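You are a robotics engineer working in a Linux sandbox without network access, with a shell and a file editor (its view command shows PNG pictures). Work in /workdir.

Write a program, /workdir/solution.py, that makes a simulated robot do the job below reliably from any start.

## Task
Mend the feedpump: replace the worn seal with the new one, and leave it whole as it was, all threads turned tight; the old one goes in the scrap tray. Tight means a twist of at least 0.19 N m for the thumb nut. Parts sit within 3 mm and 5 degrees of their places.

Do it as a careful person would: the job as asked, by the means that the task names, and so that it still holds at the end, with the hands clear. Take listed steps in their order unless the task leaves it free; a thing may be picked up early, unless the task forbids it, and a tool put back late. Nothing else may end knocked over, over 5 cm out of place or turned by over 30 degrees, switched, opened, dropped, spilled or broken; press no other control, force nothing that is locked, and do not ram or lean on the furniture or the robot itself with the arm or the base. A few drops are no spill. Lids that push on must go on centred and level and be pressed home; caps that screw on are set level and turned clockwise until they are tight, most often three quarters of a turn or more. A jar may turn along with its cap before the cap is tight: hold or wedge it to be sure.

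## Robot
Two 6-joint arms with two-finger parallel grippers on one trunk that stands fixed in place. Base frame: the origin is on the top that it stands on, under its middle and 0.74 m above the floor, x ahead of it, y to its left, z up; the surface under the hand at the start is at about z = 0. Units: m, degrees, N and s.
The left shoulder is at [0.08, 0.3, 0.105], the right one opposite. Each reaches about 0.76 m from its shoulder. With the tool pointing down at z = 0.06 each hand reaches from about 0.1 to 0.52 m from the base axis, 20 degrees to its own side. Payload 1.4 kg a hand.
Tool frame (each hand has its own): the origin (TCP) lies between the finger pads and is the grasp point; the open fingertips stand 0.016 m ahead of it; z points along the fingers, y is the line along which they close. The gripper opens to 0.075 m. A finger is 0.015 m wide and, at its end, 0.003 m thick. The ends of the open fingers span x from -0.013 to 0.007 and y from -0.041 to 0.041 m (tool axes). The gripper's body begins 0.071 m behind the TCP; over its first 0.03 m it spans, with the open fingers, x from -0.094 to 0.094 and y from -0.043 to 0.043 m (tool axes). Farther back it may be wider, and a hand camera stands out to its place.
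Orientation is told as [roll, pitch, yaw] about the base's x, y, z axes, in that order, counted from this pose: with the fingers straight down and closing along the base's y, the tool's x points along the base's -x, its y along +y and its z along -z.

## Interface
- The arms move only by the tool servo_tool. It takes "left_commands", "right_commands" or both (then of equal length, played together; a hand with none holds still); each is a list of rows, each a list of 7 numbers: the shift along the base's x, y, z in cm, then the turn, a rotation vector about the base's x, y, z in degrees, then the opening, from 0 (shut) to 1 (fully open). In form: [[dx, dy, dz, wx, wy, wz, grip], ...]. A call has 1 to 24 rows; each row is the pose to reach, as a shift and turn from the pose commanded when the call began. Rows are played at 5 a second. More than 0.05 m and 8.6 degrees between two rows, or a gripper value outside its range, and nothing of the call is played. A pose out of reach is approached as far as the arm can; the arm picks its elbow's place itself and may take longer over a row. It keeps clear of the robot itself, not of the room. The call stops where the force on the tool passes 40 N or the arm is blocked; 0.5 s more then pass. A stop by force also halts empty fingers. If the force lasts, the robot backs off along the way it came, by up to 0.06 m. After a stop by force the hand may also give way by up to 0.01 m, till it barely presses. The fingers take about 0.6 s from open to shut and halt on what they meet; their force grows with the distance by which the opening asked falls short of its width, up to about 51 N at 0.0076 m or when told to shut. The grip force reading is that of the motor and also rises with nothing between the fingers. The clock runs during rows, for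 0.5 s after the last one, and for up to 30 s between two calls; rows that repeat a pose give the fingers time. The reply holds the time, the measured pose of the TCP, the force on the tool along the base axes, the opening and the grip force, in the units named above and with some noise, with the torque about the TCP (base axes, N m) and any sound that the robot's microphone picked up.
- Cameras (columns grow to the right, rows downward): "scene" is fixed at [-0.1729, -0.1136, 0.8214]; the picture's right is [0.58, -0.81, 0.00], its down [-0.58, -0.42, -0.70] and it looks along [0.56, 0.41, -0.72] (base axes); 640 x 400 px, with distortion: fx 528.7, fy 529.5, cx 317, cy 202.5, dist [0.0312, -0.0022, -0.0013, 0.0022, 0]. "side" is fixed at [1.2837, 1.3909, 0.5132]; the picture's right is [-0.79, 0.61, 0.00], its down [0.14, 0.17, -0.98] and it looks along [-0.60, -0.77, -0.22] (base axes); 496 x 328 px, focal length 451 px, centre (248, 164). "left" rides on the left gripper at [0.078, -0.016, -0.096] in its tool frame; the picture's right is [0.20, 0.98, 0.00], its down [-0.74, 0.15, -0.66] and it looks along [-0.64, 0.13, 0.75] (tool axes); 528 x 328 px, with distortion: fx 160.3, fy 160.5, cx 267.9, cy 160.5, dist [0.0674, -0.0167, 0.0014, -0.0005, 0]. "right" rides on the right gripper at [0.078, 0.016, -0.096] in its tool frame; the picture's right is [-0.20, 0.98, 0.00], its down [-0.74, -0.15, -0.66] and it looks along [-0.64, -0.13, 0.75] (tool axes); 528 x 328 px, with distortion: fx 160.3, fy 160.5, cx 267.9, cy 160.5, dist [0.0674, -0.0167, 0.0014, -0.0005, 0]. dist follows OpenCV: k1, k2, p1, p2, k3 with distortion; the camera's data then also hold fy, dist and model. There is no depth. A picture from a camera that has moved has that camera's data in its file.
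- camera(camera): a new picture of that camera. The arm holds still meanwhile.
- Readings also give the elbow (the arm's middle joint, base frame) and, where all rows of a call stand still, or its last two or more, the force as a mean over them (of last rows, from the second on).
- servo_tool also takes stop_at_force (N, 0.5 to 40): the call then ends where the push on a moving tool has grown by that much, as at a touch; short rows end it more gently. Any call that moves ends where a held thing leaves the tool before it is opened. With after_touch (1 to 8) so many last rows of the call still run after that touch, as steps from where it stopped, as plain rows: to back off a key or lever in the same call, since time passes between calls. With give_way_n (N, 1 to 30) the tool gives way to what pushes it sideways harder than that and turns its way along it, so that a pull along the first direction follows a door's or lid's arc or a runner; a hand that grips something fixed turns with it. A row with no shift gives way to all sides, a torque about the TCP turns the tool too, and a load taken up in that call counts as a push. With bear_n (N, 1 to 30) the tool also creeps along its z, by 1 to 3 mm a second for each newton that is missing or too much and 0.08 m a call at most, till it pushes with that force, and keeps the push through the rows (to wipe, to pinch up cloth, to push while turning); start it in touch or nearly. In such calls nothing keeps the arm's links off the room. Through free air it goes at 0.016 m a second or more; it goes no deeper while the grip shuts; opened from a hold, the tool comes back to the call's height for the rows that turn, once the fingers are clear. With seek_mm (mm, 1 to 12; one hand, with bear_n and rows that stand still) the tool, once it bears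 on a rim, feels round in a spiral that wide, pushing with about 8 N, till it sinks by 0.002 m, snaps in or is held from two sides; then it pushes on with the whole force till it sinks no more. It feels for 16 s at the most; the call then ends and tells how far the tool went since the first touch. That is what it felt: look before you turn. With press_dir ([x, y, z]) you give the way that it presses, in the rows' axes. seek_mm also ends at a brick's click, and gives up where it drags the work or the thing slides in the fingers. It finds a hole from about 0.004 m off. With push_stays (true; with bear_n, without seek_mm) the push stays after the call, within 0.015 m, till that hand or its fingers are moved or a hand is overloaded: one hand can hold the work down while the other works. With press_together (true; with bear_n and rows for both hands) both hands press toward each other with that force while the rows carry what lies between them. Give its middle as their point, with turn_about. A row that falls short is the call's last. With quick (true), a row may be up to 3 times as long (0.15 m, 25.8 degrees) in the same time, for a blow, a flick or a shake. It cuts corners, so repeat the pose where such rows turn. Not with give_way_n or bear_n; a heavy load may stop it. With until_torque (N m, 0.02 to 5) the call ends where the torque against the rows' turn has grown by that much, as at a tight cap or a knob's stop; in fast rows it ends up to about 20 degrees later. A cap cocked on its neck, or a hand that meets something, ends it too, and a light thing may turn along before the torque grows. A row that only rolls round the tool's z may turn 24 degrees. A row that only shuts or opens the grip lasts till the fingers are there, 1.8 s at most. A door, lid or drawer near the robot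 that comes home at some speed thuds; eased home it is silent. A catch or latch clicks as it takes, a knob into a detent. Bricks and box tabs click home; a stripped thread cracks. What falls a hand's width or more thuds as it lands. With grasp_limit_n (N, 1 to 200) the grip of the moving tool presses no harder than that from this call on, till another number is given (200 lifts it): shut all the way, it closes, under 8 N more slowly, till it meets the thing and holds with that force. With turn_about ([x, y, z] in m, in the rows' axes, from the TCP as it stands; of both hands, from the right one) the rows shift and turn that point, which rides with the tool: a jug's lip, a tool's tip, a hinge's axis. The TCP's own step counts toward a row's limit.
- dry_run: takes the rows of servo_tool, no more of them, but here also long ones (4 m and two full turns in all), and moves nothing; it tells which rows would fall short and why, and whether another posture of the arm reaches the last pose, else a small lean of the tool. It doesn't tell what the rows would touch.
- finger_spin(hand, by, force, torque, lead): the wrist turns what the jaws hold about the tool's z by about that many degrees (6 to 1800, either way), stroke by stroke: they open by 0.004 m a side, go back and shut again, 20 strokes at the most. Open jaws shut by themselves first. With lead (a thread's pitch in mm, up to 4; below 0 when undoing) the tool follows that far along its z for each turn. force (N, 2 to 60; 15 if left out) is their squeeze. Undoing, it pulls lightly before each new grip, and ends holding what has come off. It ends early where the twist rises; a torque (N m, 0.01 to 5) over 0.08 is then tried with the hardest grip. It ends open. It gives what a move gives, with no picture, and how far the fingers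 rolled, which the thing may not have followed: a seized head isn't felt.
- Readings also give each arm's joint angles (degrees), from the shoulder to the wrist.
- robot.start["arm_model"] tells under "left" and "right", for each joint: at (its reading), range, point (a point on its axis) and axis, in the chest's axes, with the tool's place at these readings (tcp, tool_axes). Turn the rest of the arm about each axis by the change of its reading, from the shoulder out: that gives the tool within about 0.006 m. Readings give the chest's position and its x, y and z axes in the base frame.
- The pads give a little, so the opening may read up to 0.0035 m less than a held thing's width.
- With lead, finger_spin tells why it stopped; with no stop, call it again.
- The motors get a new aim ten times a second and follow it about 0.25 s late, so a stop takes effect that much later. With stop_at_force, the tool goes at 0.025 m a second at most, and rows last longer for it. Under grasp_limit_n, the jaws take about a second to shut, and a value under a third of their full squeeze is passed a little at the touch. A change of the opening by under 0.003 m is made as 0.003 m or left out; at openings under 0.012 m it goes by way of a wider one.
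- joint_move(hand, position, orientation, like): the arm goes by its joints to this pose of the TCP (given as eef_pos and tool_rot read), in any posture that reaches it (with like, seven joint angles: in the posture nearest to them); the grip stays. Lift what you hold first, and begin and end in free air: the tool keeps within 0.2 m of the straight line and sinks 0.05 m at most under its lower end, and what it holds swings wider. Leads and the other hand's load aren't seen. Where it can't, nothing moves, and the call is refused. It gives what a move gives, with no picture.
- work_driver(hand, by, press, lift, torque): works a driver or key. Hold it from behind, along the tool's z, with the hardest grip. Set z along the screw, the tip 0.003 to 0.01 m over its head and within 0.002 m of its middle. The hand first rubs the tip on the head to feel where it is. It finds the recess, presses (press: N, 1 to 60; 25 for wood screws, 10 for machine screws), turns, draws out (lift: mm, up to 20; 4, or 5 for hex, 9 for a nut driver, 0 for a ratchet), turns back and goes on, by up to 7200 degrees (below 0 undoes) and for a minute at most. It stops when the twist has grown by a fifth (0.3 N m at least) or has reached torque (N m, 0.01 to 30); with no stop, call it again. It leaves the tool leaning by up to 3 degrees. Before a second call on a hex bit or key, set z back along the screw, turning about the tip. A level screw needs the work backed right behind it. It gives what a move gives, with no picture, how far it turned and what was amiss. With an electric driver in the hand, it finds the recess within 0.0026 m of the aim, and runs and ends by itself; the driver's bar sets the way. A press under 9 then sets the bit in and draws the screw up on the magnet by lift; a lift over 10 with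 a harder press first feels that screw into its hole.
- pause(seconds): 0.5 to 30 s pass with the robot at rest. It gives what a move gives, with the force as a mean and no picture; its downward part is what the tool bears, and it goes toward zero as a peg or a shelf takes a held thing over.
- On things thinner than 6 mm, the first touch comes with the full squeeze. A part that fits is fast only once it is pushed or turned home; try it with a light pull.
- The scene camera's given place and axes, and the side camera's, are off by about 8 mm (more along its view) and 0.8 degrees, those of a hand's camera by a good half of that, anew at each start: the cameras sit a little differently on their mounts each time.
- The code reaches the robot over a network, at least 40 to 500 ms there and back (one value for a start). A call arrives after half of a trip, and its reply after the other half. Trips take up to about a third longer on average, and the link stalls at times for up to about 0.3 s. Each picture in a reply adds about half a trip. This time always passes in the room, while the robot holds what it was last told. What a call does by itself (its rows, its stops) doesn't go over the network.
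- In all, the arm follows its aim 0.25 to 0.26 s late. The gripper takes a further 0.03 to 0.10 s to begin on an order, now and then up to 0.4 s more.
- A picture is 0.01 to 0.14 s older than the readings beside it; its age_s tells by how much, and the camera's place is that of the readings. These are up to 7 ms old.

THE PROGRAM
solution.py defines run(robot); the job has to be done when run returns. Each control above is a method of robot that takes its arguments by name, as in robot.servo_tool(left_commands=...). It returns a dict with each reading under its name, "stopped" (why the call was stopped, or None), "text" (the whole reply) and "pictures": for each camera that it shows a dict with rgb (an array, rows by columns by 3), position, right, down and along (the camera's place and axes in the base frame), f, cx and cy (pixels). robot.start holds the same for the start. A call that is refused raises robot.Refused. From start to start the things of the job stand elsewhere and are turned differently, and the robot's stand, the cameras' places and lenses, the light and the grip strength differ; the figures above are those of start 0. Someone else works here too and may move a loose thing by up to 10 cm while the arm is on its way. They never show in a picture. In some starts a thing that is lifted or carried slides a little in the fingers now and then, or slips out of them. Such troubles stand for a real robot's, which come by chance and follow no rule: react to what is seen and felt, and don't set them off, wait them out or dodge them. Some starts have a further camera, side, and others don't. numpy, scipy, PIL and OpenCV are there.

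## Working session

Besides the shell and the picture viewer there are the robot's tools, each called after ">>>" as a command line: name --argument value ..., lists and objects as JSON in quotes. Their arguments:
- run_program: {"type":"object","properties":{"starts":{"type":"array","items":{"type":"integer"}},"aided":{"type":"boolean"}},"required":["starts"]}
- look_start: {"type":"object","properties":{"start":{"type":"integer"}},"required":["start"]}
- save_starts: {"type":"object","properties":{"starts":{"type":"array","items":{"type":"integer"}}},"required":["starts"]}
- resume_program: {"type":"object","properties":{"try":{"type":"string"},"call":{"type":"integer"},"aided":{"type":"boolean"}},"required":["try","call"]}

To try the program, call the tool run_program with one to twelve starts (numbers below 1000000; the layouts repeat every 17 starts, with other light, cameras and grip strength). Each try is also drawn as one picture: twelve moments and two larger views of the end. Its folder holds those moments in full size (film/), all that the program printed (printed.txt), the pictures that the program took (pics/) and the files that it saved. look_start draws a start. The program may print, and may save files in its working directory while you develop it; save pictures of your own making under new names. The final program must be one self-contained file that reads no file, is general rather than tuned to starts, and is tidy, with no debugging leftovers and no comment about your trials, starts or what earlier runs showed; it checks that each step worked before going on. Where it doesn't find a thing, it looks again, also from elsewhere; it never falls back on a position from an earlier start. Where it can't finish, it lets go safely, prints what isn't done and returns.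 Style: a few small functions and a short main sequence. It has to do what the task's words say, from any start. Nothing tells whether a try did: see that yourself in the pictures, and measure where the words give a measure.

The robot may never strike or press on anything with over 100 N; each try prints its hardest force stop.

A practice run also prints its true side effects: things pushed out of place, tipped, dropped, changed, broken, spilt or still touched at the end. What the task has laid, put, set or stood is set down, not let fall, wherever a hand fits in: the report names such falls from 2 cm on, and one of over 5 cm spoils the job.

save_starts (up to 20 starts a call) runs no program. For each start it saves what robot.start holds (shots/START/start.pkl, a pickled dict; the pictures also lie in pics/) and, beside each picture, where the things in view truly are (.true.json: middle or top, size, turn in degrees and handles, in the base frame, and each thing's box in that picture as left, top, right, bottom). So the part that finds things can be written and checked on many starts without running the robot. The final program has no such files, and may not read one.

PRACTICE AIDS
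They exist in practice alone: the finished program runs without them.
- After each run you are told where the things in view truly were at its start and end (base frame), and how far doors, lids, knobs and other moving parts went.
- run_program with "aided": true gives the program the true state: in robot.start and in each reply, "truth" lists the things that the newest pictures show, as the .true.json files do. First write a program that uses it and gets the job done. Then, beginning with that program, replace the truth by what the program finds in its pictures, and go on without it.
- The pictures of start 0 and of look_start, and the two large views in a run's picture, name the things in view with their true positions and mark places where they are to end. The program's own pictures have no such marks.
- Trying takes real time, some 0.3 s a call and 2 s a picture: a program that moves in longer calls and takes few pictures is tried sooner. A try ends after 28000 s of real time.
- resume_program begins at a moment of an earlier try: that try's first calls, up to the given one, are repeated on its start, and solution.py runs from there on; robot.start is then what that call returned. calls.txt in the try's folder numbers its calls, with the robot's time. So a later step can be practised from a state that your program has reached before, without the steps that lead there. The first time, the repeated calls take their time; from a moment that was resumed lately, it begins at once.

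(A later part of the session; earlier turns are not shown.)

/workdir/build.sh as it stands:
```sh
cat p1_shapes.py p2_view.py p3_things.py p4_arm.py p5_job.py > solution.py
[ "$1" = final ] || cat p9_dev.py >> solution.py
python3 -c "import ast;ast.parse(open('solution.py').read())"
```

```bash
cd /workdir; sed -n 1,420p p5_job.py
```

```text
# ---------------------------------------------------------------- seeing and moving about the bench

ROUND_THE_PUMP = [(0, -120, 0), (-130, -50, 0), (130, -50, 0), (-130, 70, 0), (110, 70, 0), (0, 0, 0), (-90, -210, 0), (90, -210, 0)]
CLEAR_HEIGHT = 185
LIFTS = (0, 10, 20, 35, 50, 70, 90, 110, 130, 155, 180)


def upright(T, height=0):
    return pose((*T[:2, 3], height), Z * np.degrees(np.arctan2(T[1, 0], T[0, 0])))


def level(ways, T):
    """Ways along level axes, told in the frame of a thing at pose T."""
    return np.kron(np.eye(2), (inv(upright(T)) @ T)[:3, :3].T) @ ways


def tilt(T):
    return np.degrees(np.arccos(np.clip(T[2, 2], -1, 1)))


def best(options, default=None):
    """Out of pairs of an option and its score, the one with the highest score."""
    return max(options, key=lambda option: option[1], default=default)


class Bench:
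    """What stands where, and the arm that works among it."""

    def __init__(self, robot):
        self.robot, self.arms = robot, [Arm(robot, hand) for hand in ("left", "right")]
        self.arm = self.held = self.grip = None
        self.pump = Thing("pump", PUMP, range(0, 360, 30))
        self.tray = Thing("scrap tray", TRAY, range(0, 90, 30))
        self.nuts = [Part("thumb nut", NUT, 26, (x, 0, 117.4), STUD_TOP, thread=6.4) for x in STUDS]
        self.bar = Part("clamp bar", BAR, 26, Z * 102.1, STUD_TOP, 4, (15, 25), range(-90, 90, 30))
        self.head = Part("pump head", HEAD, 40, Z * 62.2, STUD_TOP, 27, (20, 30), range(0, 360, 30))
        self.collar = Part("seal collar", COLLAR, 22, Z * 80, PLUNGER_TOP)
        self.worn_seal = Part("worn seal", WORN_SEAL, 21, Z * 70, PLUNGER_TOP)
        self.new_seal = Part("new seal", NEW_SEAL, 21, Z * 70, PLUNGER_TOP, berth=55)
        self.leaflet = Thing("leaflet", LEAFLET, berth=40)
        self.things, self.obstacles = [self.pump, self.tray, self.new_seal], []
        self.set_fitted([self.worn_seal, self.collar, self.head, self.bar, *self.nuts])

    def set_fitted(self, parts):
        self.fitted = parts
        self.pump.solids = PUMP + POSTS + BOLTS + [solid for part in parts for solid in part.seated]

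    def remove(self, part):
        self.things, part.may_hang = [thing for thing in self.things if thing is not part], False
        self.set_fitted([other for other in self.fitted if other is not part])

    def lose(self, part, near, may_hang):
        self.remove(part)
        self.things.append(part)
        self.held, part.at, part.last_at, part.may_hang = None, None, near, may_hang

    def hand(self, tool, opening):
        """The gripper and what it holds, as (solids, pose), with the tool at this pose."""
        return [(gripper(round(opening)), tool)] + ([(self.held.solids, tool @ inv(self.grip))] if self.held else [])

    @property
    def pace(self):
        return 10 if self.held else 30

    def held_at(self):
        return self.arm.tool @ inv(self.grip)

    def others(self, but=None):
        return [(thing.solids, thing.at) for thing in self.things + self.obstacles if thing.at is not None and thing is not but]

    def room(self, hand, but=None):
        """The free space round the hand. A part that was lost over the pump may hang anywhere on its post."""
        missing = [([part.envelope], self.pump.at) for part in self.things if part.may_hang and part.at is None]
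        return min(gap_between(*mine, *other) for mine in hand for other in self.others(but) + missing)

    def on_post(self, thing, T):
        return isinstance(thing, Part) and apart(T, self.pump.at @ thing.seat) < 12 and T[2, 3] > thing.home[2, 3] - 4

    def at_seat(self, part, T):
        above = (carry(T, part.middle) - carry(part.seat, part.middle))[2]
        return self.on_post(part, T) and above < 4 and (tilt(T) < 12 or part not in self.nuts)

    def askew(self, thing, T):
        return tilt(T) > 6 or (T - self.laid(thing, T))[2, 3] > 10

    def floor(self, T):
        """The pump's plate or the tray's floor, if one of them is under this pose."""
        return next((base.solids[0] for base in (self.pump, self.tray)
                     if base.at is not None and base.solids[0].gap(carry(inv(base.at), [(*T[:2, 3], 2)])) < 0), None)

    def laid(self, thing, T):
        """Pose T, set upright on what is under it."""
        floor = isinstance(thing, Part) and self.floor(T)
        return upright(T, floor.corners[:, 2].max() if floor else 0)

    def finger_room(self, part, at, grip, opening):
        """The room round the hand in a grip on a part at this pose; the floor under the part does not count."""
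        floor = self.floor(at)
        return min(gap_between(gripper(width), raised(at @ grip, up), [solid for solid in solids if solid is not floor], T)
                   for solids, T in self.others(part) for width, up in [(opening, 0), (opening, 12), (min(opening, part.width), 0)])

    def vacant(self, thing, T):
        """Tells whether a thing could lie at this pose without being inside another."""
        corners = thing.solids[0].corners
        core = carry(T, np.vstack([share * corners + (1 - share) * corners.mean(axis=0) for share in (0, 0.3, 0.6)]))
        return all(solid.gap(carry(inv(U), core)) > 0 for solids, U in self.others(thing) for solid in solids)

    def guesses(self, view, thing, near):
        """Rough poses of a thing that is somewhere near a place, in groups: the poses, how uncertain they are, how usual."""
        if thing.painted:
            spots, to_middle = view.patches(thing.painted, near)[:8], pose(-thing.painted.corners.mean(axis=0))
        else:
            spots, to_middle = [pose((x, y, 0)) @ upright(near) for x, y in product(range(-120, 121, 20), repeat=2)], np.eye(4)
            spots = [T for T in spots if self.shown(view, thing, self.laid(thing, T)) > 0.6]
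        for tip, usual in thing.tips.items():
            rest = thing.tipped(tip)
            for group in [spots[:1], spots[1:2], spots[2:]] if tip == 90 else [spots]:
                starts = [self.laid(thing, T @ pose(turn=Z * turn) @ to_middle) @ rest
                          for T in group for turn in (range(0, 360, 30) if tip == 90 else thing.turns)]
                yield starts, level(freedom((12, 12, 1), (0.3, 0.3, 15)), rest), usual
            if thing.may_hang and tip != 90:
                deck = max((part.seat[2, 3] + part.height for part in self.fitted if not part.round), default=BLOCK_TOP)
                yield [self.pump.at @ pose((x, 0, deck)) @ rest for x in range(-30, 31, 10)], freedom((6, 8, 2), 8, thing.middle), 0.9
        if isinstance(thing, Part) and not thing.round:
            yield starts, freedom((12, 12, 4), 10, thing.middle), 0.85
        if thing.may_hang:
            seat = self.pump.at @ thing.seat
            yield [seat], freedom(2), 1.1
            hanging = [raised(seat, up) for up in np.arange(thing.post - seat[2, 3], 4, -8)]
            yield hanging, freedom((3, 3, 4), (15, 15, 5), thing.middle), 0.85

    def shown(self, view, thing, T):
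        """How far a picture would show a thing at this pose, from 0 to 1; 0 also where there is no room for it."""
        edges = len(view.edges(thing.solids, T)) / len(thing.solids[0].lines)
        return min(3 * edges - 0.6, 1) if edges > 0.2 and (self.on_post(thing, T) or self.vacant(thing, T)) else 0

    def tint(self, view, thing, T):
        """How well the colours suit a thing at this pose. The dark holes of a part do not show while it is on the studs."""
        return 1 if self.on_post(thing, T) and thing.post == STUD_TOP else view.tint(thing.solids, T)

    def evidence(self, view, thing, T, share):
        return share * self.tint(view, thing, T) * self.shown(view, thing, T)

    def sightings(self, view, thing, near):
        """The poses at which a picture may show a thing: each with how clearly it does so, and how usual that pose is."""
        found = [(T, self.evidence(view, thing, T, share), usual) for starts, ways, usual in self.guesses(view, thing, near)
                 for T, share in find(view, thing.solids, starts, ways, most=4)]
        return [one for one in found if one[1] > thing.least_fit]

    def frame(self, view, tool):
        view.eye = tool @ self.arm.mount
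        view.screens = self.hand(tool, self.arm.width) + self.others()
        return view

    def look(self):
        return self.frame(self.arm.look(), self.arm.tool)

    def fit_pump(self, view, T):
        """The likeliest fit of the pump close to pose T, out of several, since its nested edges also fit a little way off."""
        def merit(found):
            off = difference(inv(found[0]) @ tool, inv(T) @ tool) / np.repeat([1.5, 0.35], 3)
            return found[1] - min(0.06, 0.005 * off @ off)

        solids, tool = self.pump.solids, self.arm.tool
        ways = freedom(1.5, 0.4, (inv(T) @ tool)[:3, 3])
        fits = [fit(view, solids, T @ pose(shift), ways) for shift in (0 * X, *(3 * np.eye(3)), *(-3 * np.eye(3)))]
        return max(fits + [follow(view, solids, T, ways)], key=merit)

    def shows_pump(self, view, T, share):
        return share > GOOD_FIT and len(view.edges(self.pump.solids, T)) > 200

    def see_pump(self):
        """Corrects the arm by the pump in a new picture."""
        arm, pump = self.arm, self.pump
        arm.bias = np.zeros(6)
        view = self.look()
        seen, share = self.fit_pump(view, pump.at)
        shifted, better = find(view, pump.solids, [pump.at], freedom((8, 8, 1), (0.3, 0.3, 3)))[0]
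        if share < 0.38 or better > share + 0.08 and apart(shifted, seen) > 3:
            arm.rise(30)
            self.measure_pump()
            raise Setback("the pump was not where it had been")
        arm.bias = difference(pump.at @ inv(seen) @ arm.tool, arm.tool)
        return self.frame(view, arm.tool)

    def spot_pump(self):
        """Finds the pump roughly, with any camera. While none shows it, the hands draw back and turn, one at a time."""
        for swing, arm in product((0, 70, -70, 0), self.arms):
            views = [View(self.robot.camera(camera=name)["pictures"][name]) for name in self.robot.start["pictures"]]
            found = [(T, share * min(1, len(view.edges(self.pump.solids, T)) / 500))
                     for view in views for T, share, _ in self.sightings(view, self.pump, np.eye(4))]
            if found:
                self.pump.at = upright(best(found)[0])
                return
            arm.rise(CLEAR_HEIGHT - arm.tool[2, 3])
            arm.move(arm.leaned(arm.above(arm.chain.shoulder + 220 * X, CLEAR_HEIGHT, swing)))
        raise Setback("the pump is nowhere to be seen")

    def measure_pump(self):
        """Looks at the pump from several sides, which also tells how the arm is off."""
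        arm, pump, views, survey = self.arm, self.pump, [], None
        for back, height, swing in [(50, 185, 0), (20, 170, 60), (0, 160, 0), (20, 165, -60), (0, 158, -100), (0, 158, 100)]:
            self.travel(self.over_pump(back, height, swing), 12 if views else 25)
            view, starts = self.look(), [pump.at]
            if not views:
                starts += [upright(T) for T, *_ in self.sightings(view, pump, pump.at)[:1]]
                starts += [T @ pose(turn=180 * Z) for T in starts]
            rough = [find(view, pump.solids, [T], freedom(8, 3, (inv(T) @ view.eye)[:3, 3]))[0] for T in starts]
            seen, share = best(self.fit_pump(view, T) for T in (best(rough)[0], pump.at))
            if self.shows_pump(view, seen, share):
                survey = survey or Survey(arm, upright(seen))
                pump.at = survey.add(inv(seen) @ arm.tool)
                views.append(view)
        if len(views) < 4:
            raise Setback("the hand camera does not see the pump well")
        return [self.frame(view, pump.at @ tool) for view, (_, tool) in zip(views, survey.sightings)]

    def find_leaflet(self, views):
        """Finds the leaflet, which leans behind the pump, as a sheet that is brighter than what surrounds it."""
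        left, top_left, _, right, top_right, _ = LEAFLET[0].corners
        rim = np.vstack([segment(a, b, 15) for a, b in [(top_left, left), (left, right), (right, top_right)]])
        inward = np.cross(unit(np.cross(X, top_left - left)), rim[:, 3:])
        probes = np.array([[rim[:, :3] + side * mm * inward for mm in (3, 10, 30, 70)] for side in (1, -1)])
        greys = np.array([view.rgb.mean(axis=-1) for view in views])
        paper = np.clip(5 * (greys / np.median(greys, axis=(1, 2), keepdims=True) - 1.1), 0, 1)

        def place(values):
            return self.pump.at @ pose((*values[:2], 0), Z * values[2])

        def contrast(values):
            points, total = carry(place(values), probes), 0
            for view, image in zip(views, paper):
                pixels = view.project(points)
                inside, outside = view.look_up(image, pixels)
                total += (inside - outside)[((pixels > 0) & (pixels < view.size)).all(axis=(0, 3))].sum()
            return total / len(views) / len(rim)
        found = differential_evolution(lambda values: -contrast(values), [(-250, 250), (80, 400), (-40, 40)], strategy="rand1bin", popsize=20, seed=0, polish=False)
        self.leaflet.at = place(found.x) if -found.fun > 0.4 else None

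    def lookouts(self, place):
        """New pictures of a place from three sides, each from as low as there is room."""
        arm, pump = self.arm, self.pump
        for swing in (0, 90, -90):
            tools = (arm.leaned(arm.above(place, height, swing)) for height in range(80, 221, 20))
            tool = next((T for T in tools if arm.margin(T) > 1 and self.room(self.hand(T, arm.width)) > 12), None)
            if tool is not None and self.route(tool, 4):
                self.travel(tool)
                view = self.look()
                seen, share = self.fit_pump(view, pump.at)
                yield self.frame(view, pump.at @ inv(seen) @ arm.tool) if self.shows_pump(view, seen, share) else view

    def rank(self, thing, leads, views):
        """The poses of these leads, each scored by the three pictures that show it best. Each lead keeps its evidence."""
        for (k, view), (T, _, signs) in product(enumerate(views), leads):
            if len(signs) == k:
                signs.append(self.evidence(view, thing, *follow(view, thing.solids, T, freedom(2, 1.5, thing.middle))))
        return [(T, weight * sum(sorted(signs)[-3:])) for T, weight, signs in leads]

    def hunt(self, thing, near, views=(), within=60):
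        """Looks for a thing, first near a place and then all round the pump, till pictures from close by agree on its pose."""
        place, seen, leads, visited = near[:3, 3], [], [], []
        places = [place, place + 55 * unit(place - self.arm.chain.shoulder), *carry(self.pump.at, ROUND_THE_PUMP)]
        thing.at, thing.last_at = None, near
        while places and len(visited) < 15:
            visited.append(pose(places.pop(0)))
            for view in views or self.lookouts(visited[-1][:3, 3]):
                seen.append(view)
                leads += [(T, usual / (1 + (apart(T, near) / 600) ** 2), []) for T, _, usual in self.sightings(view, thing, near)]
            views, ranked = (), self.rank(thing, leads, seen)
            T, score = best(ranked, (near, 0))
            far, promise = best([one for one in ranked if all(apart(one[0], U) > within for U in visited)], (near, 0))
            if score > max(promise, 1.3):
                T = T if T[:2, 0] @ near[:2, 0] > 0 else T @ pose(turn=180 * Z)
                thing.at = T if self.askew(thing, T) else self.laid(thing, T)
                return
            if promise > 0.8:
                places.insert(0, far[:3, 3])
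        raise Setback(f"the {thing.name} is nowhere to be seen")

    def check(self, thing, view, mm):
        """Corrects the place of a thing on the bench, if the picture shows it there."""
        ways = level(freedom((mm, mm, 0)) if len(thing.turns) == 1 else freedom((mm, mm, mm / 3), 2 * Z), thing.at)
        starts = [pose((x, y, 0)) @ thing.at for x, y in product((0, -mm, mm), repeat=2)]
        fits = find(view, thing.solids, starts, ways) + [follow(view, thing.solids, T, ways / 3) for T in starts]
        T, share = best((T, share * self.tint(view, thing, T)) for T, share in fits)
        there = share > 0.85 * thing.least_fit and apart(T, thing.at) < 3 * mm
        if there:
            thing.at = T
        return there

    def look_at(self, thing, mm):
        """Tells whether a thing is still about where it was, and if not, finds it."""
        was = thing.at
        if not self.check(thing, self.look(), mm):
            self.hunt(thing, was)
            return False
        return apart(thing.at, was) < 12

    def clearance(self, angles):
        """The room round the hand at these joint angles, also over the bench."""
        hand = self.hand(self.arm.pose_at(angles), max(self.arm.width, self.arm.opening))
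        return min(self.room(hand), *(carry(T, solid.corners)[:, 2].min() for solids, T in hand for solid in solids))

    def route(self, goal, room):
        """The lowest way to a goal that leaves this room: how far it rises at both ends, and the joint angles between."""
        arm = self.arm
        ends = arm.pose_at(arm.aim), goal
        heights = np.array([T[2, 3] for T in ends])

        @cache
        def stop(end, lift):
            angles = arm.angles_for(arm.leaned(raised(ends[end], lift)))
            return angles if arm.chain.margin(angles) > -1 and self.clearance(angles) > room else None

        for up, over in sorted(product(LIFTS, repeat=2), key=lambda lifts: sum(lifts) + 2 * max(lifts + heights)):
            first, last = stop(0, up), stop(1, over)
            if first is not None and last is not None:
                span = difference(arm.pose_at(last), arm.pose_at(first))
                checks = np.linspace(first, last, int(max(norm(span[:3]) / 7, abs(last - first).max() / 2)) + 2)
                if all(self.clearance(angles) > room for k in (2, 0, 1, 3) for angles in checks[k::4]):
                    return up, over, list(np.linspace(first, last, int(max(norm(span[:3]) / self.pace, abs(last - first).max() / 7.5)) + 2))
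        return None

    def go(self, goal, room):
        """Goes up, across and down to the goal. Tells whether there was a way."""
        arm, route = self.arm, self.route(goal, room) or self.route(goal, 4)
        if route:
            up, over, way = route
            if up:
                arm.move(arm.pose_at(way[0]), self.pace)
            arm.play(way[1:])
            if over:
                arm.move(goal, self.pace)
        return bool(route)

    def over_pump(self, back, height=CLEAR_HEIGHT, swing=0):
        """The hand over the pump, drawn back by so much toward its shoulder."""
        arm, middle = self.arm, self.pump.at[:3, 3]
        return arm.leaned(arm.above(middle + back * unit(arm.chain.shoulder - middle), height, swing))

    def travel(self, goal, room=12):
        """Goes to the goal; by way of the pump where there is no straight way."""
        if not (self.go(goal, room) or self.go(self.over_pump(20), room) and self.go(goal, room)):
            raise Setback("the hand finds no clear way")

    def comfort(self, part, at, grip, opening, lift):
        """How well a grip on a part at this pose suits: room round the hand, joint travel left and a free view. At most 0."""
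        arm, tool = self.arm, at @ grip
        angles = arm.angles_for(tool)
        reach = min(arm.chain.margin(angles), arm.margin(raised(tool, lift)) + 4)
        if reach < 1:
            return -99
        room = self.finger_room(part, at, grip, opening)
        eye = carry(inv(self.pump.at) @ tool, arm.mount[:3, 3])
        top = carry(inv(self.pump.at) @ at, [(0, 0, part.height)])
        hidden = any(solid.hides(top, eye)[0] for solid in PUMP)
        missed = sum(norm(difference(tool, T)) < 20 for T in part.misses)
        return min(room - 6, 0) + min(room - 15, 0) / 15 + min(reach - 10, 0) / 3 - 3 * hidden - 3 * missed - abs(angles - arm.aim)[5] / 400

    def best_turn(self, part, at, grip, lift):
        """The pose at which to put a part down, turned as suits the hand if the part is round; and how well that suits."""
        options = [at @ pose(turn=Z * turn) for turn in (range(0, 360, 15) if part.round else [0])]
        return best((T, self.comfort(part, T, grip, part.width + 12, lift)) for T in options)

    def best_grip(self, part, at, rise, lift):
        """The grip for a part at this pose that also serves at its seat, and the shift sideways that leaves most room."""
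        options = []
        for lean in part.leans:
            for turn in range(0, 360, 15 if part.round else 180):
                grip = part.grip(lean, turn, rise)
                if turn == 0 or not part.round:
                    later = self.best_turn(part, self.pump.at @ part.seat, grip, part.post - part.seat[2, 3])[1]
                options += [(T, self.comfort(part, at, T, part.width + 12, lift) + later / 3 - lean / 20 - abs(side) / 3)
                            for side in (0, -3.5, 3.5) for T in [grip @ pose(Y * side)]]
            grip, score = best(options)
            if score > -0.7 - lean / 20:
                break
        return grip

    def righting_grip(self, part, opening):
        """A grip for a part that lies askew or cramped, and the part's pose over the bench once the hand has changed its lean."""
        middle, options = part.at @ pose(part.middle), []
        foot = inv(part.at) @ upright(middle, middle[2, 3] - 3)
        for turn, along, side, lean in product(range(0, 360, 15), [0] if part.round else [-28, 0, 28], (0, -3, 3), (-20, 0, 20, 38)):
            place = pose(turn=Z * turn) @ pose((along - part.hold, side, 0))
            grip = foot @ place @ part.grip(lean)
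            skew = abs(grip[2, 1]) if part.round else norm(grip[[0, 2], 1])
            if skew < 0.45 and all(gap_between(gripper(part.width + 6), grip, [solid], np.eye(4)) > 1 for solid in part.solids[1:]):
                score = 3 * self.comfort(part, part.at, grip, opening, 30) - 20 * skew - abs(side) - (abs(along) + abs(lean)) / 20
                rests = {other: place @ part.grip(other) @ inv(grip) for other in (-42, -20, 0, 20)}
                options += [((grip, rest), score - tilt(rest) / 4 - abs(other) / 20) for other, rest in rests.items()]
        (grip, rest), score = best(options, ((None, None), -999))
        if score < -200 or self.finger_room(part, part.at, grip, opening) < -1:
            raise Setback(f"the fingers find no way to the {part.name}")
        return grip, raised(rest, max(0, -carry(rest, part.solids[0].corners)[:, 2].min()))

    def free_spot(self, part):
        """A clear place on the bench, on an arc beside and before the pump, where the held part can be put down."""
        known = [thing for thing in self.things + self.obstacles if thing.at is not None]
        spots = sorted(product(range(-240, 241, 20), range(-200, 21, 20), [0]), key=lambda spot: abs(norm(spot) - 145))
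        for turn, spot in product((0, -30, 30, -60, 60), spots):
            at = self.pump.at @ pose(spot, Z * turn)
            if all(gap_between(part.solids, at, thing.solids, thing.at) > thing.berth for thing in known):
                at, comfort = self.best_turn(part, at, self.grip, 40)
                if comfort > -1 and self.room(self.hand(raised(at @ self.grip, 130), FULL_OPENING)) > 20:
                    return at
        raise Setback(f"there is no room for the {part.name}")


# ---------------------------------------------------------------- the job

TURNING_HEIGHT, SWEEP = 132, 105
SNUG, TIGHT, LOOSENING = 0.2, (0.35, 0.28), 1.0
FEELING = [(0, 0), (0, 0), (1.5, 0), (-1.5, 0), (0, 1.5), (0, -1.5)]


class Job(Bench):
    def begin(self):
```

```bash
cd /workdir; sed -n 420,800p p5_job.py
```

```text
    def begin(self):
        """Picks the arm, and finds the pump, the tray and the new seal."""
        self.spot_pump()
        self.arm, other = sorted(self.arms, key=lambda arm: norm(arm.chain.shoulder - self.pump.at[:3, 3]))
        self.obstacles = [self.leaflet, Thing("mast", MAST, at=np.eye(4)), Thing("other hand", gripper(FULL_OPENING), at=other.tool),
                          *(Thing("foot", ROBOT_FOOT, at=pose(arm.chain.shoulder)) for arm in self.arms)]
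        self.arm.rise(CLEAR_HEIGHT - self.arm.tool[2, 3])
        if self.arm.find_mount() < GOOD_FIT:
            raise Setback("the hand camera does not see its fingers well")
        views = self.measure_pump()
        self.find_leaflet(views)
        for thing in (self.tray, self.new_seal):
            self.hunt(thing, self.pump.at, views, within=500)

    def approach(self, tool, opening):
        self.arm.opening = opening
        self.travel(tool)
        self.arm.settle(tool, 2)

    def hold(self, part, at):
        """Shuts the fingers on a part at this pose."""
        arm = self.arm
        arm.shut()
        if abs(arm.width + 1 - part.width) > 3:
            if arm.width < part.width or not self.on_post(part, at):
                self.lose(part, at, may_hang=False)
            part.misses.append(arm.tool)
            arm.open(part.width + 12)
            raise Setback(f"the fingers missed the {part.name}")
        self.held, self.grip = part, inv(at) @ arm.tool
        self.grip = self.grip @ pose(Y * carry(inv(self.grip), 0 * X)[1])
        self.remove(part)

    def lift(self):
        """Lifts the held part straight up, off its post or the bench, and makes up for its weight."""
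        arm, part, at = self.arm, self.held, self.held_at()
        goal = arm.leaned(raised(arm.tool, max(part.post + 12 - at[2, 3], 12) if self.on_post(part, at) else 20))
        arm.move(goal, pace=8)
        if (goal - arm.tool)[2, 3] > 5:
            arm.settle(goal, 3)
        self.still_held()

    def slipped(self):
        return self.held and self.arm.width < self.held.width - 5

    def still_held(self):
        if self.slipped():
            raise Setback(f"the {self.held.name} slipped from the fingers")

    def bring(self, at):
        """Carries the held part to above a place, and looks whether it has slid down in the fingers on the way."""
        arm, part = self.arm, self.held
        slides = np.arange(0, part.height - 10, 6)
        self.travel(arm.leaned(raised(at @ self.grip, 10 + max(slides, default=0))))
        self.still_held()
        if len(slides) > 1:
            view, ways = self.look(), freedom((2, 1, 3), (1, 3, 1))
            view.screens = view.screens[:1]
            fits = [follow(view, part.solids, raised(self.held_at(), -slide), ways) for slide in slides]
            seen, share = best(fits)
            if share > max(GOOD_FIT, fits[0][1] + 0.1) or share > GOOD_FIT and norm((seen - self.held_at())[:3, 3]) > 4:
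                self.grip = inv(seen) @ arm.tool

    def let_go(self):
        arm, part = self.arm, self.held
        arm.open(part.width + 12)
        self.held = None
        arm.rise(part.height + 12)

    def leave_fitted(self):
        self.set_fitted(self.fitted + [self.held])
        self.let_go()

    def grasp(self, part):
        """Takes hold of a part that rests on the pump."""
        arm, fitted = self.arm, self.fitted
        self.set_fitted([other for other in fitted if other is not part])
        grip = self.best_grip(part, self.pump.at @ part.seat, 3.5, part.post + 12 - part.seat[2, 3])
        self.set_fitted(fitted)
        self.approach(arm.leaned(raised(self.pump.at @ part.seat @ grip, part.height + 10)), part.width + 12)
        self.see_pump()
        arm.settle(self.pump.at @ part.seat @ grip, 1.5, pace=8)
        self.hold(part, self.pump.at @ part.seat)

    def drag_clear(self, part):
        """Hooks the shut fingertips into a ring that lies too close to something, and slides it into the open."""
        def gain(shift):
            gaps = np.array([self.room([(part.solids, pose(k * shift) @ part.at)], part) for k in (0, 0.1, 0.25, 0.5, 0.75, 1)])
            return min(gaps[-1], 30) + 10 * (gaps.min() - gaps[0]) + gaps[1] - norm(shift) / 30

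        arm = self.arm
        shift = max((spot[:3] for length in (30, 60) for spot in circle(length, 0 * Z, 24)), key=gain)
        hooks = [part.grip(20, turn, part.height - 3) @ pose(-2.5 * X) for turn in range(0, 360, 15)]
        hook = max(hooks, key=lambda grip: sum(self.comfort(part, pose(k * shift) @ part.at, grip, 0, 20) for k in (0, 1)))
        self.approach(arm.leaned(raised(part.at @ hook, 15)), 0)
        if self.look_at(part, 4):
            arm.touch_down(part.at @ hook, 5)
            arm.move(pose(shift) @ arm.pose_at(arm.aim), pace=4)
            part.at = self.laid(part, pose(shift) @ part.at)
            arm.rise(20)

    def pick_up(self, part):
        """Takes a part off the bench, with the fingertips down on the bench so that its height in them is known."""
        arm, hover, opening = self.arm, part.height + 15, part.width + 12
        for _ in range(6):
            self.retrieve(part)
            grip = self.best_grip(part, part.at, 0, hover)
            if self.finger_room(part, part.at, grip, opening) < 3 or self.comfort(part, part.at, grip, opening, hover) < -20:
                (self.drag_clear if part.post == PLUNGER_TOP else self.put_right)(part)
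                continue
            self.approach(arm.leaned(raised(part.at @ grip, hover)), opening)
            if self.look_at(part, 8) and self.finger_room(part, part.at, grip, opening) > 0.5:
                break
        else:
            raise Setback(f"the fingers find no way to the {part.name}")
        floor = arm.touch_down(part.at @ grip)
        part.at, view = raised(part.at, floor), self.look()
        view.shaded = True
        seen = self.check(part, view, 3)
        at, part.at = part.at, self.laid(part, part.at)
        if not seen or abs(floor) > 10:
            part.misses.append(arm.tool)
            raise Setback(f"the fingers did not get down beside the {part.name}")
        arm.ease(raised(at @ grip, -1))
        self.hold(part, at)

    def set_down(self, part, at):
        arm = self.arm
        self.bring(raised(at, 5))
        arm.settle(arm.pose_at(arm.aim), 3)
        self.still_held()
        if abs(arm.touch_down(at @ self.grip)) > 12:
            self.obstacles.append(Thing("uneven spot", part.solids, at=at))
            raise Setback(f"the {part.name} would not stand there")
        self.still_held()
        part.at = upright(self.held_at(), at[2, 3])
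        self.things.append(part)
        self.let_go()

    def put_right(self, part):
        """Takes a part that has fallen onto its seat or lies askew or cramped, and puts it down in the open, turned toward upright."""
        arm, opening, rest = self.arm, part.width + 12, np.eye(4)
        if self.at_seat(part, part.at):
            self.free(part)
        else:
            grip, rest = self.righting_grip(part, opening)
            self.approach(arm.leaned(raised(part.at @ grip, part.height + 20)), opening)
            if not self.look_at(part, 6):
                return
            arm.touch_down(part.at @ grip, 5)
            self.hold(part, part.at)
        self.lift()
        self.grip = rest @ self.grip
        self.set_down(part, self.free_spot(part))
        self.hunt(part, part.at)

    def align(self, part, over):
        """Brings the held part to a pose on the pump, by pictures that show both."""
        arm, grip = self.arm, self.grip
        ways = freedom((2, 2, 0.1), (1, 1, 0)) if part.round else freedom((2, 2, 1), 1.5)
        for _ in range(4):
            arm.settle(arm.leaned(self.pump.at @ over @ self.grip), 1.2)
            self.still_held()
            view = self.see_pump()
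            at, share = follow(view, part.solids, arm.tool @ inv(grip), ways)
            if share > GOOD_FIT:
                self.grip = inv(at) @ arm.tool
            if apart(self.held_at(), self.pump.at @ over) < 1.2:
                break

    def put_on(self, part):
        """Sets the held part over its post and lowers it till it rests."""
        arm = self.arm
        seat = inv(self.pump.at) @ self.best_turn(part, self.pump.at @ part.seat, self.grip, part.post - part.seat[2, 3])[0]
        over = raised(seat, part.post + 3 - seat[2, 3])
        self.bring(self.pump.at @ over)
        for x, y in FEELING:
            self.align(part, pose((x, y, 0)) @ over)
            down = arm.leaned(self.pump.at @ pose((x, y, -10)) @ over @ self.grip)
            arm.ease(down, pace=5)
            if self.held_at()[2, 3] > part.post - 3.5:
                arm.rub(down)
            self.still_held()
            above = self.held_at()[2, 3] - part.post
            if above < -3.5:
                break
            self.grip = raised(self.grip, np.clip(above, -1, 6))
        else:
            raise Setback(f"the {part.name} did not go on")
        height = arm.touch_down(self.pump.at @ seat @ self.grip, 10)
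        self.still_held()
        if abs(height) > 2.5:
            raise Setback(f"the {part.name} did not come to rest at its seat")
        self.leave_fitted()

    def round_nut(self, nut, swings, height=TURNING_HEIGHT):
        """The joint angles that turn the hand about a nut through these swings, following its thread."""
        arm, centre = self.arm, (self.pump.at @ nut.seat)[:3, 3]
        return [arm.angles_for(arm.leaned(arm.above(centre, height + swing / 200, swing), 0.5)) for swing in swings]

    def surround(self, nut, swing):
        """Puts the open fingers round a nut."""
        arm = self.arm
        self.approach(arm.leaned(raised(arm.pose_at(self.round_nut(nut, [swing])[0]), 24)), 38)
        self.see_pump()
        arm.settle(arm.pose_at(self.round_nut(nut, [swing])[0]), 1.5)

    def spin(self, nut, sense, torques):
        """Turns a nut fast, up or down, one stroke for each of the torques, till the twist passes one of them."""
        arm = self.arm
        self.surround(nut, -sense * SWEEP)
        way = self.round_nut(nut, sense * np.linspace(-SWEEP, SWEEP, 10))
        for torque in torques:
            arm.play(way[:1] + way, [38] + [20] * 10, quick=True, until_torque=torque)
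            if arm.stopped:
                arm.open(38)
                break
            arm.play(way[-1:] + way[::-1], [38] * 11, quick=True)
        arm.rise(24)

    def comes_off(self, nut):
        """Pulls lightly at a nut. Keeps hold of it if it follows."""
        arm = self.arm
        self.grasp(nut)
        arm.ease(arm.leaned(raised(arm.pose_at(arm.aim), 11)), pace=6)
        self.still_held()
        if self.held_at()[2, 3] < nut.seat[2, 3] + 5:
            self.leave_fitted()
        return self.held is nut

    def unscrew(self, nut):
        """Turns a nut up till it comes off, and ends holding it."""
        for _ in range(6):
            if nut in self.fitted:
                self.spin(nut, 1, [LOOSENING] + [SNUG] * 14)
            if self.comes_off(nut):
                return
        raise Setback("a thumb nut does not come off")

    def twist_home(self, nut):
        """Turns a nut down slowly with the hardest grip. Tells whether the twist rose to a tight one."""
        arm = self.arm
        self.surround(nut, 40)
        way = self.round_nut(nut, np.arange(40, -41, -5))
        for torque in TIGHT:
            arm.play(way[:1] * 2, quick=True)
            arm.shut()
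            gripped = arm.width > nut.width - 4
            arm.play(way, until_torque=torque)
            stopped = arm.stopped
            arm.open(38)
            if stopped:
                break
        arm.rise(24)
        return gripped and "torque" in stopped

    def stands_proud(self, nut):
        """Tells by a picture whether there is a gap between a nut and the bar."""
        view = self.see_pump()
        view.screens = self.hand(self.arm.tool, self.arm.width)
        home = self.pump.at @ nut.home
        at, share = find(view, nut.solids[:1], [raised(home, 3)], freedom((0.3, 0.3, 3)))[0]
        return share > GOOD_FIT and (at - home)[2, 3] > 3

    def free(self, part):
        (self.unscrew if part in self.nuts else self.grasp)(part)

    def take(self, part):
        if part in self.things:
            self.pick_up(part)
        elif part in self.fitted:
            self.free(part)
        self.lift()

    def put_aside(self, part):
        if part not in self.things:
            self.take(part)
            self.set_down(part, self.free_spot(part))

    def scrap(self, part):
        arm, tray = self.arm, self.tray
        if part in self.things and self.floor(part.at) is tray.solids[0]:
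            return
        self.take(part)
        for _ in range(3):
            self.travel(arm.leaned(raised(self.best_turn(part, self.laid(part, tray.at), self.grip, 60)[0] @ self.grip, 70)))
            if self.look_at(tray, 8):
                return self.set_down(part, self.best_turn(part, self.laid(part, tray.at), self.grip, 60)[0])
        raise Setback("the scrap tray does not stay put")

    def fit(self, part):
        if part not in self.fitted:
            self.take(part)
            self.put_on(part)

    def tighten(self, nut):
        self.fit(nut)
        for _ in range(6):
            if self.twist_home(nut) and not self.stands_proud(nut):
                return
            self.spin(nut, -1, [SNUG] * 16)
        raise Setback("a thumb nut does not get tight")

    def withdraw(self):
        self.travel(self.over_pump(70))

    def get_clear(self):
        """Gets the hand free and clear after a setback."""
        arm, part = self.arm, self.held
        if self.slipped():
            self.lose(part, self.held_at(), may_hang=apart(self.held_at(), self.pump.at @ part.seat) < 90)
        elif part and self.at_seat(part, self.held_at()):
            self.leave_fitted()
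        elif part:
            self.put_aside(part)
            self.lose(part, part.at, may_hang=False)
        arm.open(np.clip(1.3 * arm.width, 38, FULL_OPENING))
        arm.back_off()

    def retrieve(self, thing):
        """Finds a thing if it is missing, and puts it right if it does not stand on the bench."""
        if thing.at is None:
            self.hunt(thing, thing.last_at)
        for _ in range(5):
            if not self.askew(thing, thing.at):
                return
            self.put_right(thing)
        raise Setback(f"the {thing.name} does not stand upright")

    def recover(self):
        if self.arm:
            self.get_clear()
            for thing in [thing for thing in self.things if thing.last_at is not None]:
                self.retrieve(thing)

    def give_up(self):
        """Puts down what the hand holds, and takes the hand away."""
        if self.arm:
            self.get_clear()
            self.withdraw()

    def steps(self):
        first, second = self.nuts
        return ([("find the things", self.begin)]
                + [(f"take off the {part.name}", partial(self.put_aside, part)) for part in (first, second, self.bar, self.head, self.collar)]
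                + [("scrap the worn seal", partial(self.scrap, self.worn_seal))]
                + [(f"fit the {part.name}", partial(self.fit, part)) for part in (self.new_seal, self.collar, self.head, self.bar)]
                + [("screw on a thumb nut", partial(self.tighten, nut)) for nut in (second, first)]
                + [("tighten a thumb nut again", partial(self.tighten, nut)) for nut in (second, first)]
                + [("take the hand away", self.withdraw)])


def attempt(job, name, step):
    """Tries a step till it works, a few times at most."""
    for tries in range(6):
        try:
            if tries and step != job.give_up:
                job.recover()
            step()
            return True
        except (Setback, job.robot.Refused) as why:
            print(f"{name}: {why}")
    return False


def run(robot):
    job = Job(robot)
    steps = job.steps()
    for k, (name, step) in enumerate(steps):
        if not attempt(job, name, step):
            attempt(job, "let go", job.give_up)
            print("Not done:", ", ".join(name for name, _ in steps[k:]))
            return
    print("The pump has its new seal and is whole again.")
```

```bash
cd /workdir; cat p9_dev.py; cat tmp/x3.py; cat tmp/ed.py; cat tmp/S.sh tmp/L.sh
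```

```text
# ======== dev harness
import pickle, os, sys, time, traceback, json
np.set_printoptions(precision=1, suppress=True, linewidth=220)
TXT=open('log.txt','w'); LOG=[]; CUR={}; print(os.getcwd(),file=TXT)
def log(*a): print(*a,file=TXT,flush=True)
def where():
    f=sys._getframe(2); names=[]
    while f:
        n=f.f_code.co_name
        if n in("attempt","run"): break
        if n not in('wrapped','play','call','<lambda>','<genexpr>','take','fit','put_aside'): names.append(n)
        f=f.f_back
    return '/'.join(names[::-1])
def rel(T):
    j=CUR['job']; P=j.pump.at if j.pump.at is not None else np.eye(4); T=inv(P)@T
    return '%s%s'%(T[:3,3],Rotation.from_matrix(T[:3,:3]).as_euler('xyz',degrees=True))
class Rec:
    def __init__(s,robot): s.robot=robot; s.start=robot.start; s.Refused=robot.Refused; s.n=0; s.truth={}; s.t=0
    def __getattr__(s,name):
        def call(**k):
            w=where()
            try: r=getattr(s.robot,name)(**k)
            except s.Refused as e: log('REFUSED',w,e); raise
            s.n+=1; j=CUR['job']; a=j.arm
            if name=='camera':
                LOG.append((s.n,w,r))
                tr={}
                for t in r.get('truth',[]) if not isinstance(r.get('truth'),dict) else r['truth'].get('things',[]):
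                    if 'centre' in t: tr.setdefault(t['name'],[]).append(np.r_[1000*np.array(t['centre']),t['yaw'],t.get('tilt',0)])
                CUR.setdefault('seen',{}).update(tr); CUR['now']=tr
                if 'wash block' in tr: CUR['P']=pose((*tr['wash block'][0][:2],0),Z*tr['wash block'][0][3])
                ch=[]
                for n,v in tr.items():
                    v=np.array(sorted(v,key=lambda u:u[0]))
                    if n not in s.truth or s.truth[n].shape!=v.shape or np.abs(s.truth[n]-v).max()>0.9:
                        P=CUR.get('P',np.eye(4)); y=np.degrees(np.arctan2(P[1,0],P[0,0]))
                        ch.append('%s %s'%(n,' '.join(str(np.r_[carry(inv(P),u[:3]),(u[3]-y+180)%360-180,u[4]] if n!='wash block' else u) for u in v))); s.truth[n]=v
                log(s.n,'PIC',w,('| TRUTH '+'; '.join(ch)) if ch else '')
            elif a is not None:
                h=a.hand; a.note(r); s.t=r['t']
                extra=[l for l in r['text'].split('\n') if l and not l.startswith(('t:','left_','right_','chest','taken','stops so far')) and 'joints allow' not in l]
                log(s.n,'t%.0f'%r['t'],w,rel(a.tool@DOWN),'F',np.array(r[h+'_contact_force']).round().astype(int),'w%.1f g%.0f'%(a.width,r[h+'_finger_force']),r['stopped'] or '',extra or '')
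            return r
        return call
class Pk(pickle.Pickler):
    def persistent_id(s,o):
        if isinstance(o,Rec): return 'robot'
        if isinstance(o,type) and globals().get(o.__name__) is o and o.__name__ not in('Rotation',): return o.__name__
class Un(pickle.Unpickler):
    def persistent_load(s,k): return CUR['robot'] if k=='robot' else globals()[k]
def spy(owner,name,text):
    f=getattr(owner,name) if owner else globals()[name]
    def wrapped(*a,**k):
        r=f(*a,**k)
        try: log('     .',name,text(a,r))
        except Exception as e: log('     .',name,'?',e)
        return r
    setattr(owner,name,wrapped) if owner else globals().__setitem__(name,wrapped)
_fit=fit
def fit(view,solids,T,ways):
    r=_fit(view,solids,T,ways); CUR.setdefault('shares',[]).append(round(r[1],2)); CUR['last']=(view,solids,r[0]); return r
def shares(): return CUR.pop('shares',[])[-6:]
spy(Bench,'fit_pump',lambda a,r:'%.2f %s'%(r[1],shares() and difference(inv(r[0])@a[0].arm.tool,inv(a[2])@a[0].arm.tool)))
spy(Job,'bring',lambda a,r:'%s %s'%(shares(),inv(a[0].grip)[:3,3]))
spy(Bench,'check',lambda a,r:'%s %s %s %s'%(a[1].name,r,shares(),rel(a[1].at)))
spy(Bench,'hunt',lambda a,r:'%s %s'%(a[1].name,rel(a[1].at)))
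spy(Bench,'rank',lambda a,r:'%d leads %s'%(len(r),' '.join('%s t%.0f %.2f;'%((inv(a[0].pump.at)@T)[:3,3].round(),tilt(T),s) for T,s in sorted(r,key=lambda o:-o[1])[:2])))
spy(Bench,'righting_grip',lambda a,r:'%s comf %.1f rest tilt %.0f'%(rel(a[1].at@r[0]@DOWN),a[0].comfort(a[1],a[1].at,r[0],a[2],30),tilt(r[1])))
spy(Bench,'spot_pump',lambda a,r:'%s %s'%(a[0].pump.at[:2,3],shares()))
spy(Bench,'measure_pump',lambda a,r:'%s %d views, offsets %s'%(a[0].pump.at[:2,3],len(r),a[0].arm.offsets))
spy(Bench,'free_spot',lambda a,r:rel(r))
spy(Arm,'find_mount',lambda a,r:'%.2f %s'%(r,a[0].mount[:3,3]))
spy(Arm,'settle',lambda a,r:'lead %s miss %s'%(a[0].lead,difference(a[0].tool,a[1])))
spy(Arm,'touch_down',lambda a,r:'%.1f'%r)
spy(Job,'hold',lambda a,r:'%s part in tool %s'%(a[1].name,inv(a[0].grip)[:3,3]))
spy(Job,'align',lambda a,r:'%s %s in tool %s at %s'%(a[1].name,shares(),inv(a[0].grip)[:3,3],rel(a[0].arm.tool@inv(a[0].grip))))
spy(Job,'stands_proud',lambda a,r:'%s %s %s'%(r,shares(),rel(CUR['last'][2])))
_play,_hold=Arm.play,Job.hold
def play(s,way,openings=None,**o):
    j=CUR['job']; d=CUR.get('drop')
    if d and j.held and s.opening==0 and not openings:
        k=next((k for k,a in enumerate(way) if norm(s.pose_at(a)[:3,3]-d[1])>d[0]),None)
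        if k is not None:
            CUR['drop']=None; CUR['dropped']=CUR.get('dropped',0)+1; rest=(way+way[-1:]*2)[k:k+3]; log('INJECT',j.held.name,'%.0f'%d[0],rel(s.pose_at(way[k])@inv(j.grip)))
            _play(s,way[:k]+rest,[0]*k+[j.held.width+3]*3); _play(s,[s.aim]*2,[0,0])
            s.sent,s.aim,s.lead,s.empty_lead=s.read,s.angles,np.zeros(6),np.zeros(6)
            raise Setback('the held thing left the tool (injected)')
    return _play(s,way,openings,**o)
def hold(j,part,at):
    _hold(j,part,at)
    if CUR['cfg'].get('drops'):
        rng=CUR.setdefault('rng',np.random.default_rng(int(abs(j.arm.offsets[1])*1e4))); CUR['drop']=None
        p=CUR['cfg']['drops']*CUR['cfg'].get('weights',{}).get(part.name,1)
        if rng.random()<p and CUR.get('dropped',0)<CUR['cfg'].get('most',4) and 'put_right' not in where():
            CUR['next_drop']=rng.uniform(35,100)
    if CUR.get('next_drop'): CUR['drop']=(CUR.pop('next_drop'),j.arm.tool[:3,3])
Arm.play,Job.hold=play,hold
_print=print
def print(*a,**k):
    _print(*a,**k)
    if 'file' not in k: _print('PRINT',*a,file=TXT,flush=True)
_attempt=attempt
def attempt(job,name,step):
    k=CUR['k']=CUR.get('k',-1)+1
    if k<CUR['first']: return True
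    if k>CUR['stop']: raise SystemError('stop')
    log('==== step',k,name,'call',job.robot.n,'cpu %.0f'%time.process_time())
    with open('state%d.pkl'%k,'wb') as f: Pk(f).dump((job,job.robot.n,k))
    if k==7 and CUR['cfg'].get('rehearse'):
        rng=np.random.default_rng(int(abs(job.arm.offsets[1])*1e4))
        for part in (job.nuts[rng.integers(2)],job.head):
            if part not in job.things: continue
            true=part.at; a=rng.uniform(0,6.3); n0=job.robot.n
            try: job.hunt(part,pose((85*np.cos(a),85*np.sin(a),0))@true); log('REHEARSE',part.name,difference(part.at,true),job.robot.n-n0)
            except Setback as e: log('REHEARSE',e)
            part.at=true
    return _attempt(job,name,step)
_Job,_run=Job,run
def run(robot):
    rec=CUR['robot']=Rec(robot); cfg=json.load(open('/workdir/dev.json')); CUR['first'],CUR['stop'],CUR['cfg']=0,cfg.get('stop',99),cfg
    if cfg.get('state'):
        job,rec.n,CUR['first']=Un(open(cfg['state'],'rb')).load()
    else: job=_Job(rec)
    CUR['job']=job; init=_Job.__init__
    _Job.__init__=lambda s,r:(s.__dict__.update(job.__dict__),CUR.__setitem__('job',s),None)[-1]
    try:
        if cfg.get('code'): exec(open(cfg['code']).read(),globals(),dict(job=job))
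        else: _run(rec)
    except Exception as e:
        log(traceback.format_exc()); _print('EXC',repr(e))
        with open('state_end.pkl','wb') as f: Pk(f).dump((CUR['job'],rec.n,CUR.get('k',0)))
        try: CUR['job'].arm.look(); rec.camera(camera='scene')
        except Exception as e: pass
    log('END call',rec.n,'t',rec.t,'cpu %.0f'%time.process_time())
    pickle.dump([(n,w,{k:v for k,v in r.items() if k!='text'}) for n,w,r in LOG],open('pics.pkl','wb'))
def experiment(j):
    cfg=CUR['cfg']; _attempt(j,'begin',j.begin); arm=j.arm; rng=np.random.default_rng(int(abs(arm.offsets[1])*1e4)); n=0
    def truth(part):
        c=[np.r_[carry(j.pump.at@inv(CUR['P']),u[:3]),u[3:]] for u in CUR['now'].get(part.name,[])]
        return min(c,key=lambda u:norm(u[:2]-part.at[:2,3])) if c else None
    for part in (*j.nuts,j.bar,j.head,j.collar):
        if not any(cfg['cycles'].get(p.name) for p in (*j.nuts,j.bar,j.head,j.collar) if p in j.fitted): return
        if not _attempt(j,'aside',partial(j.put_aside,part)): return
        for cycle in range(cfg['cycles'].get(part.name,0)):
            if j.robot.n>cfg.get('calls',450): return
            n+=1; n0=j.robot.n; kind='AB'[rng.integers(2)]; d=rng.uniform(35,95); armed=[True]
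            log('==== cycle',n,part.name,kind,'%.0f'%d,'call',n0)
            with open('cycle%d.pkl'%n,'wb') as f: Pk(f).dump((j,j.robot.n,0))
            def step():
                if armed:
                    armed.pop()
                    if kind=='A': CUR['next_drop']=d
                    j.take(part)
                    seat=j.best_turn(part,j.pump.at@part.seat,j.grip,part.post-part.seat[2,3])[0]
                    j.travel(arm.leaned(raised(seat,part.post+12-seat[2,3])@j.grip))
                    CUR['drop']=(d,(seat@j.grip)[:3,3])
                    j.set_down(part,j.free_spot(part))
                    CUR['drop']=None; return
                CUR['drop']=None; CUR.pop('next_drop',None)
                j.take(part); j.set_down(part,j.free_spot(part))
            ok=_attempt(j,'cycle',step)
            if ok:
                j.look(); t=truth(part)
                ok=t is not None and norm(t[:2]-part.at[:2,3])<12 and (t[4]<8 or t[4]>172 and part not in (*j.nuts,j.head))
            log('RESULT',n,part.name,'ok' if ok else 'FAIL','calls',n0,j.robot.n)
            if not ok:
                with open('fail%d.pkl'%n,'wb') as f: Pk(f).dump((j,j.robot.n,0))
                if j.held or part not in j.things or part.at is not None and part.at[2,3]>60: return
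                j.remove(part)
                if part.at is not None: j.obstacles.append(part)
                break
experiment(job)
def edit(f,*pairs):
    s=open('/workdir/'+f).read()
    for a,b in pairs:
        assert s.count(a)==1,(f,a,s.count(a))
        s=s.replace(a,b)
    open('/workdir/'+f,'w').write(s)
def swap(f,name,new):
    """replace a def (any indent) by new text"""
    import re
    L=open('/workdir/'+f).read().split('\n'); idx=[i for i,l in enumerate(L) if re.match(r'\s*def %s\('%name,l)]
    assert len(idx)==1,(name,idx); i=idx[0]; ind=len(L[i])-len(L[i].lstrip()); k=i+1
    while k<len(L) and (not L[k].strip() or len(L[k])-len(L[k].lstrip())>ind): k+=1
    while not L[k-1].strip(): k-=1
    L[i:k]=new.strip('\n').split('\n') if new else []
    open('/workdir/'+f,'w').write('\n'.join(L))
# summary of a batch: S.sh 019
for d in /workdir/runs/$1_start*; do echo "-- $(basename $d) $(tail -1 $d/log.txt)"; awk '{ if ($1 ~ /^[0-9]+$/) n=$1; if ($1=="====") k=$3; if (k>0 && ($1=="INJECT" || $2=="righting_grip" || $1=="PRINT" || $2=="hunt" || $0 ~ /check .* False/ || $0 ~ /out of reach, app/ || $0 ~ /REFUSED/) && $0 !~ /Not done|whole again|injected/) print k, n, $0 }' $d/log.txt | sed 's/   */ /g' | cut -c1-${2:-130} | uniq -f2 | head -${3:-8}; done
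# usage: L.sh run fromcall tocall [cut]
awk -v a=$2 -v b=$3 '{ if ($1 ~ /^[0-9]+$/) n=$1; if (n>=a && n<=b) print }' /workdir/runs/$1/log.txt | sed 's/approach\///; s/settle\/ease/settle/; s/look\/look//; s/; the commanded pose is now the measured one//; s/   */ /g' | grep -vE "${5:-zzzz}" | cut -c1-${4:-170}
```

```bash
cd /workdir; sh build.sh; echo '{}' > dev.json; mkdir -p old/v033; cp p*.py old/v033/
```

```text
(no output)
```

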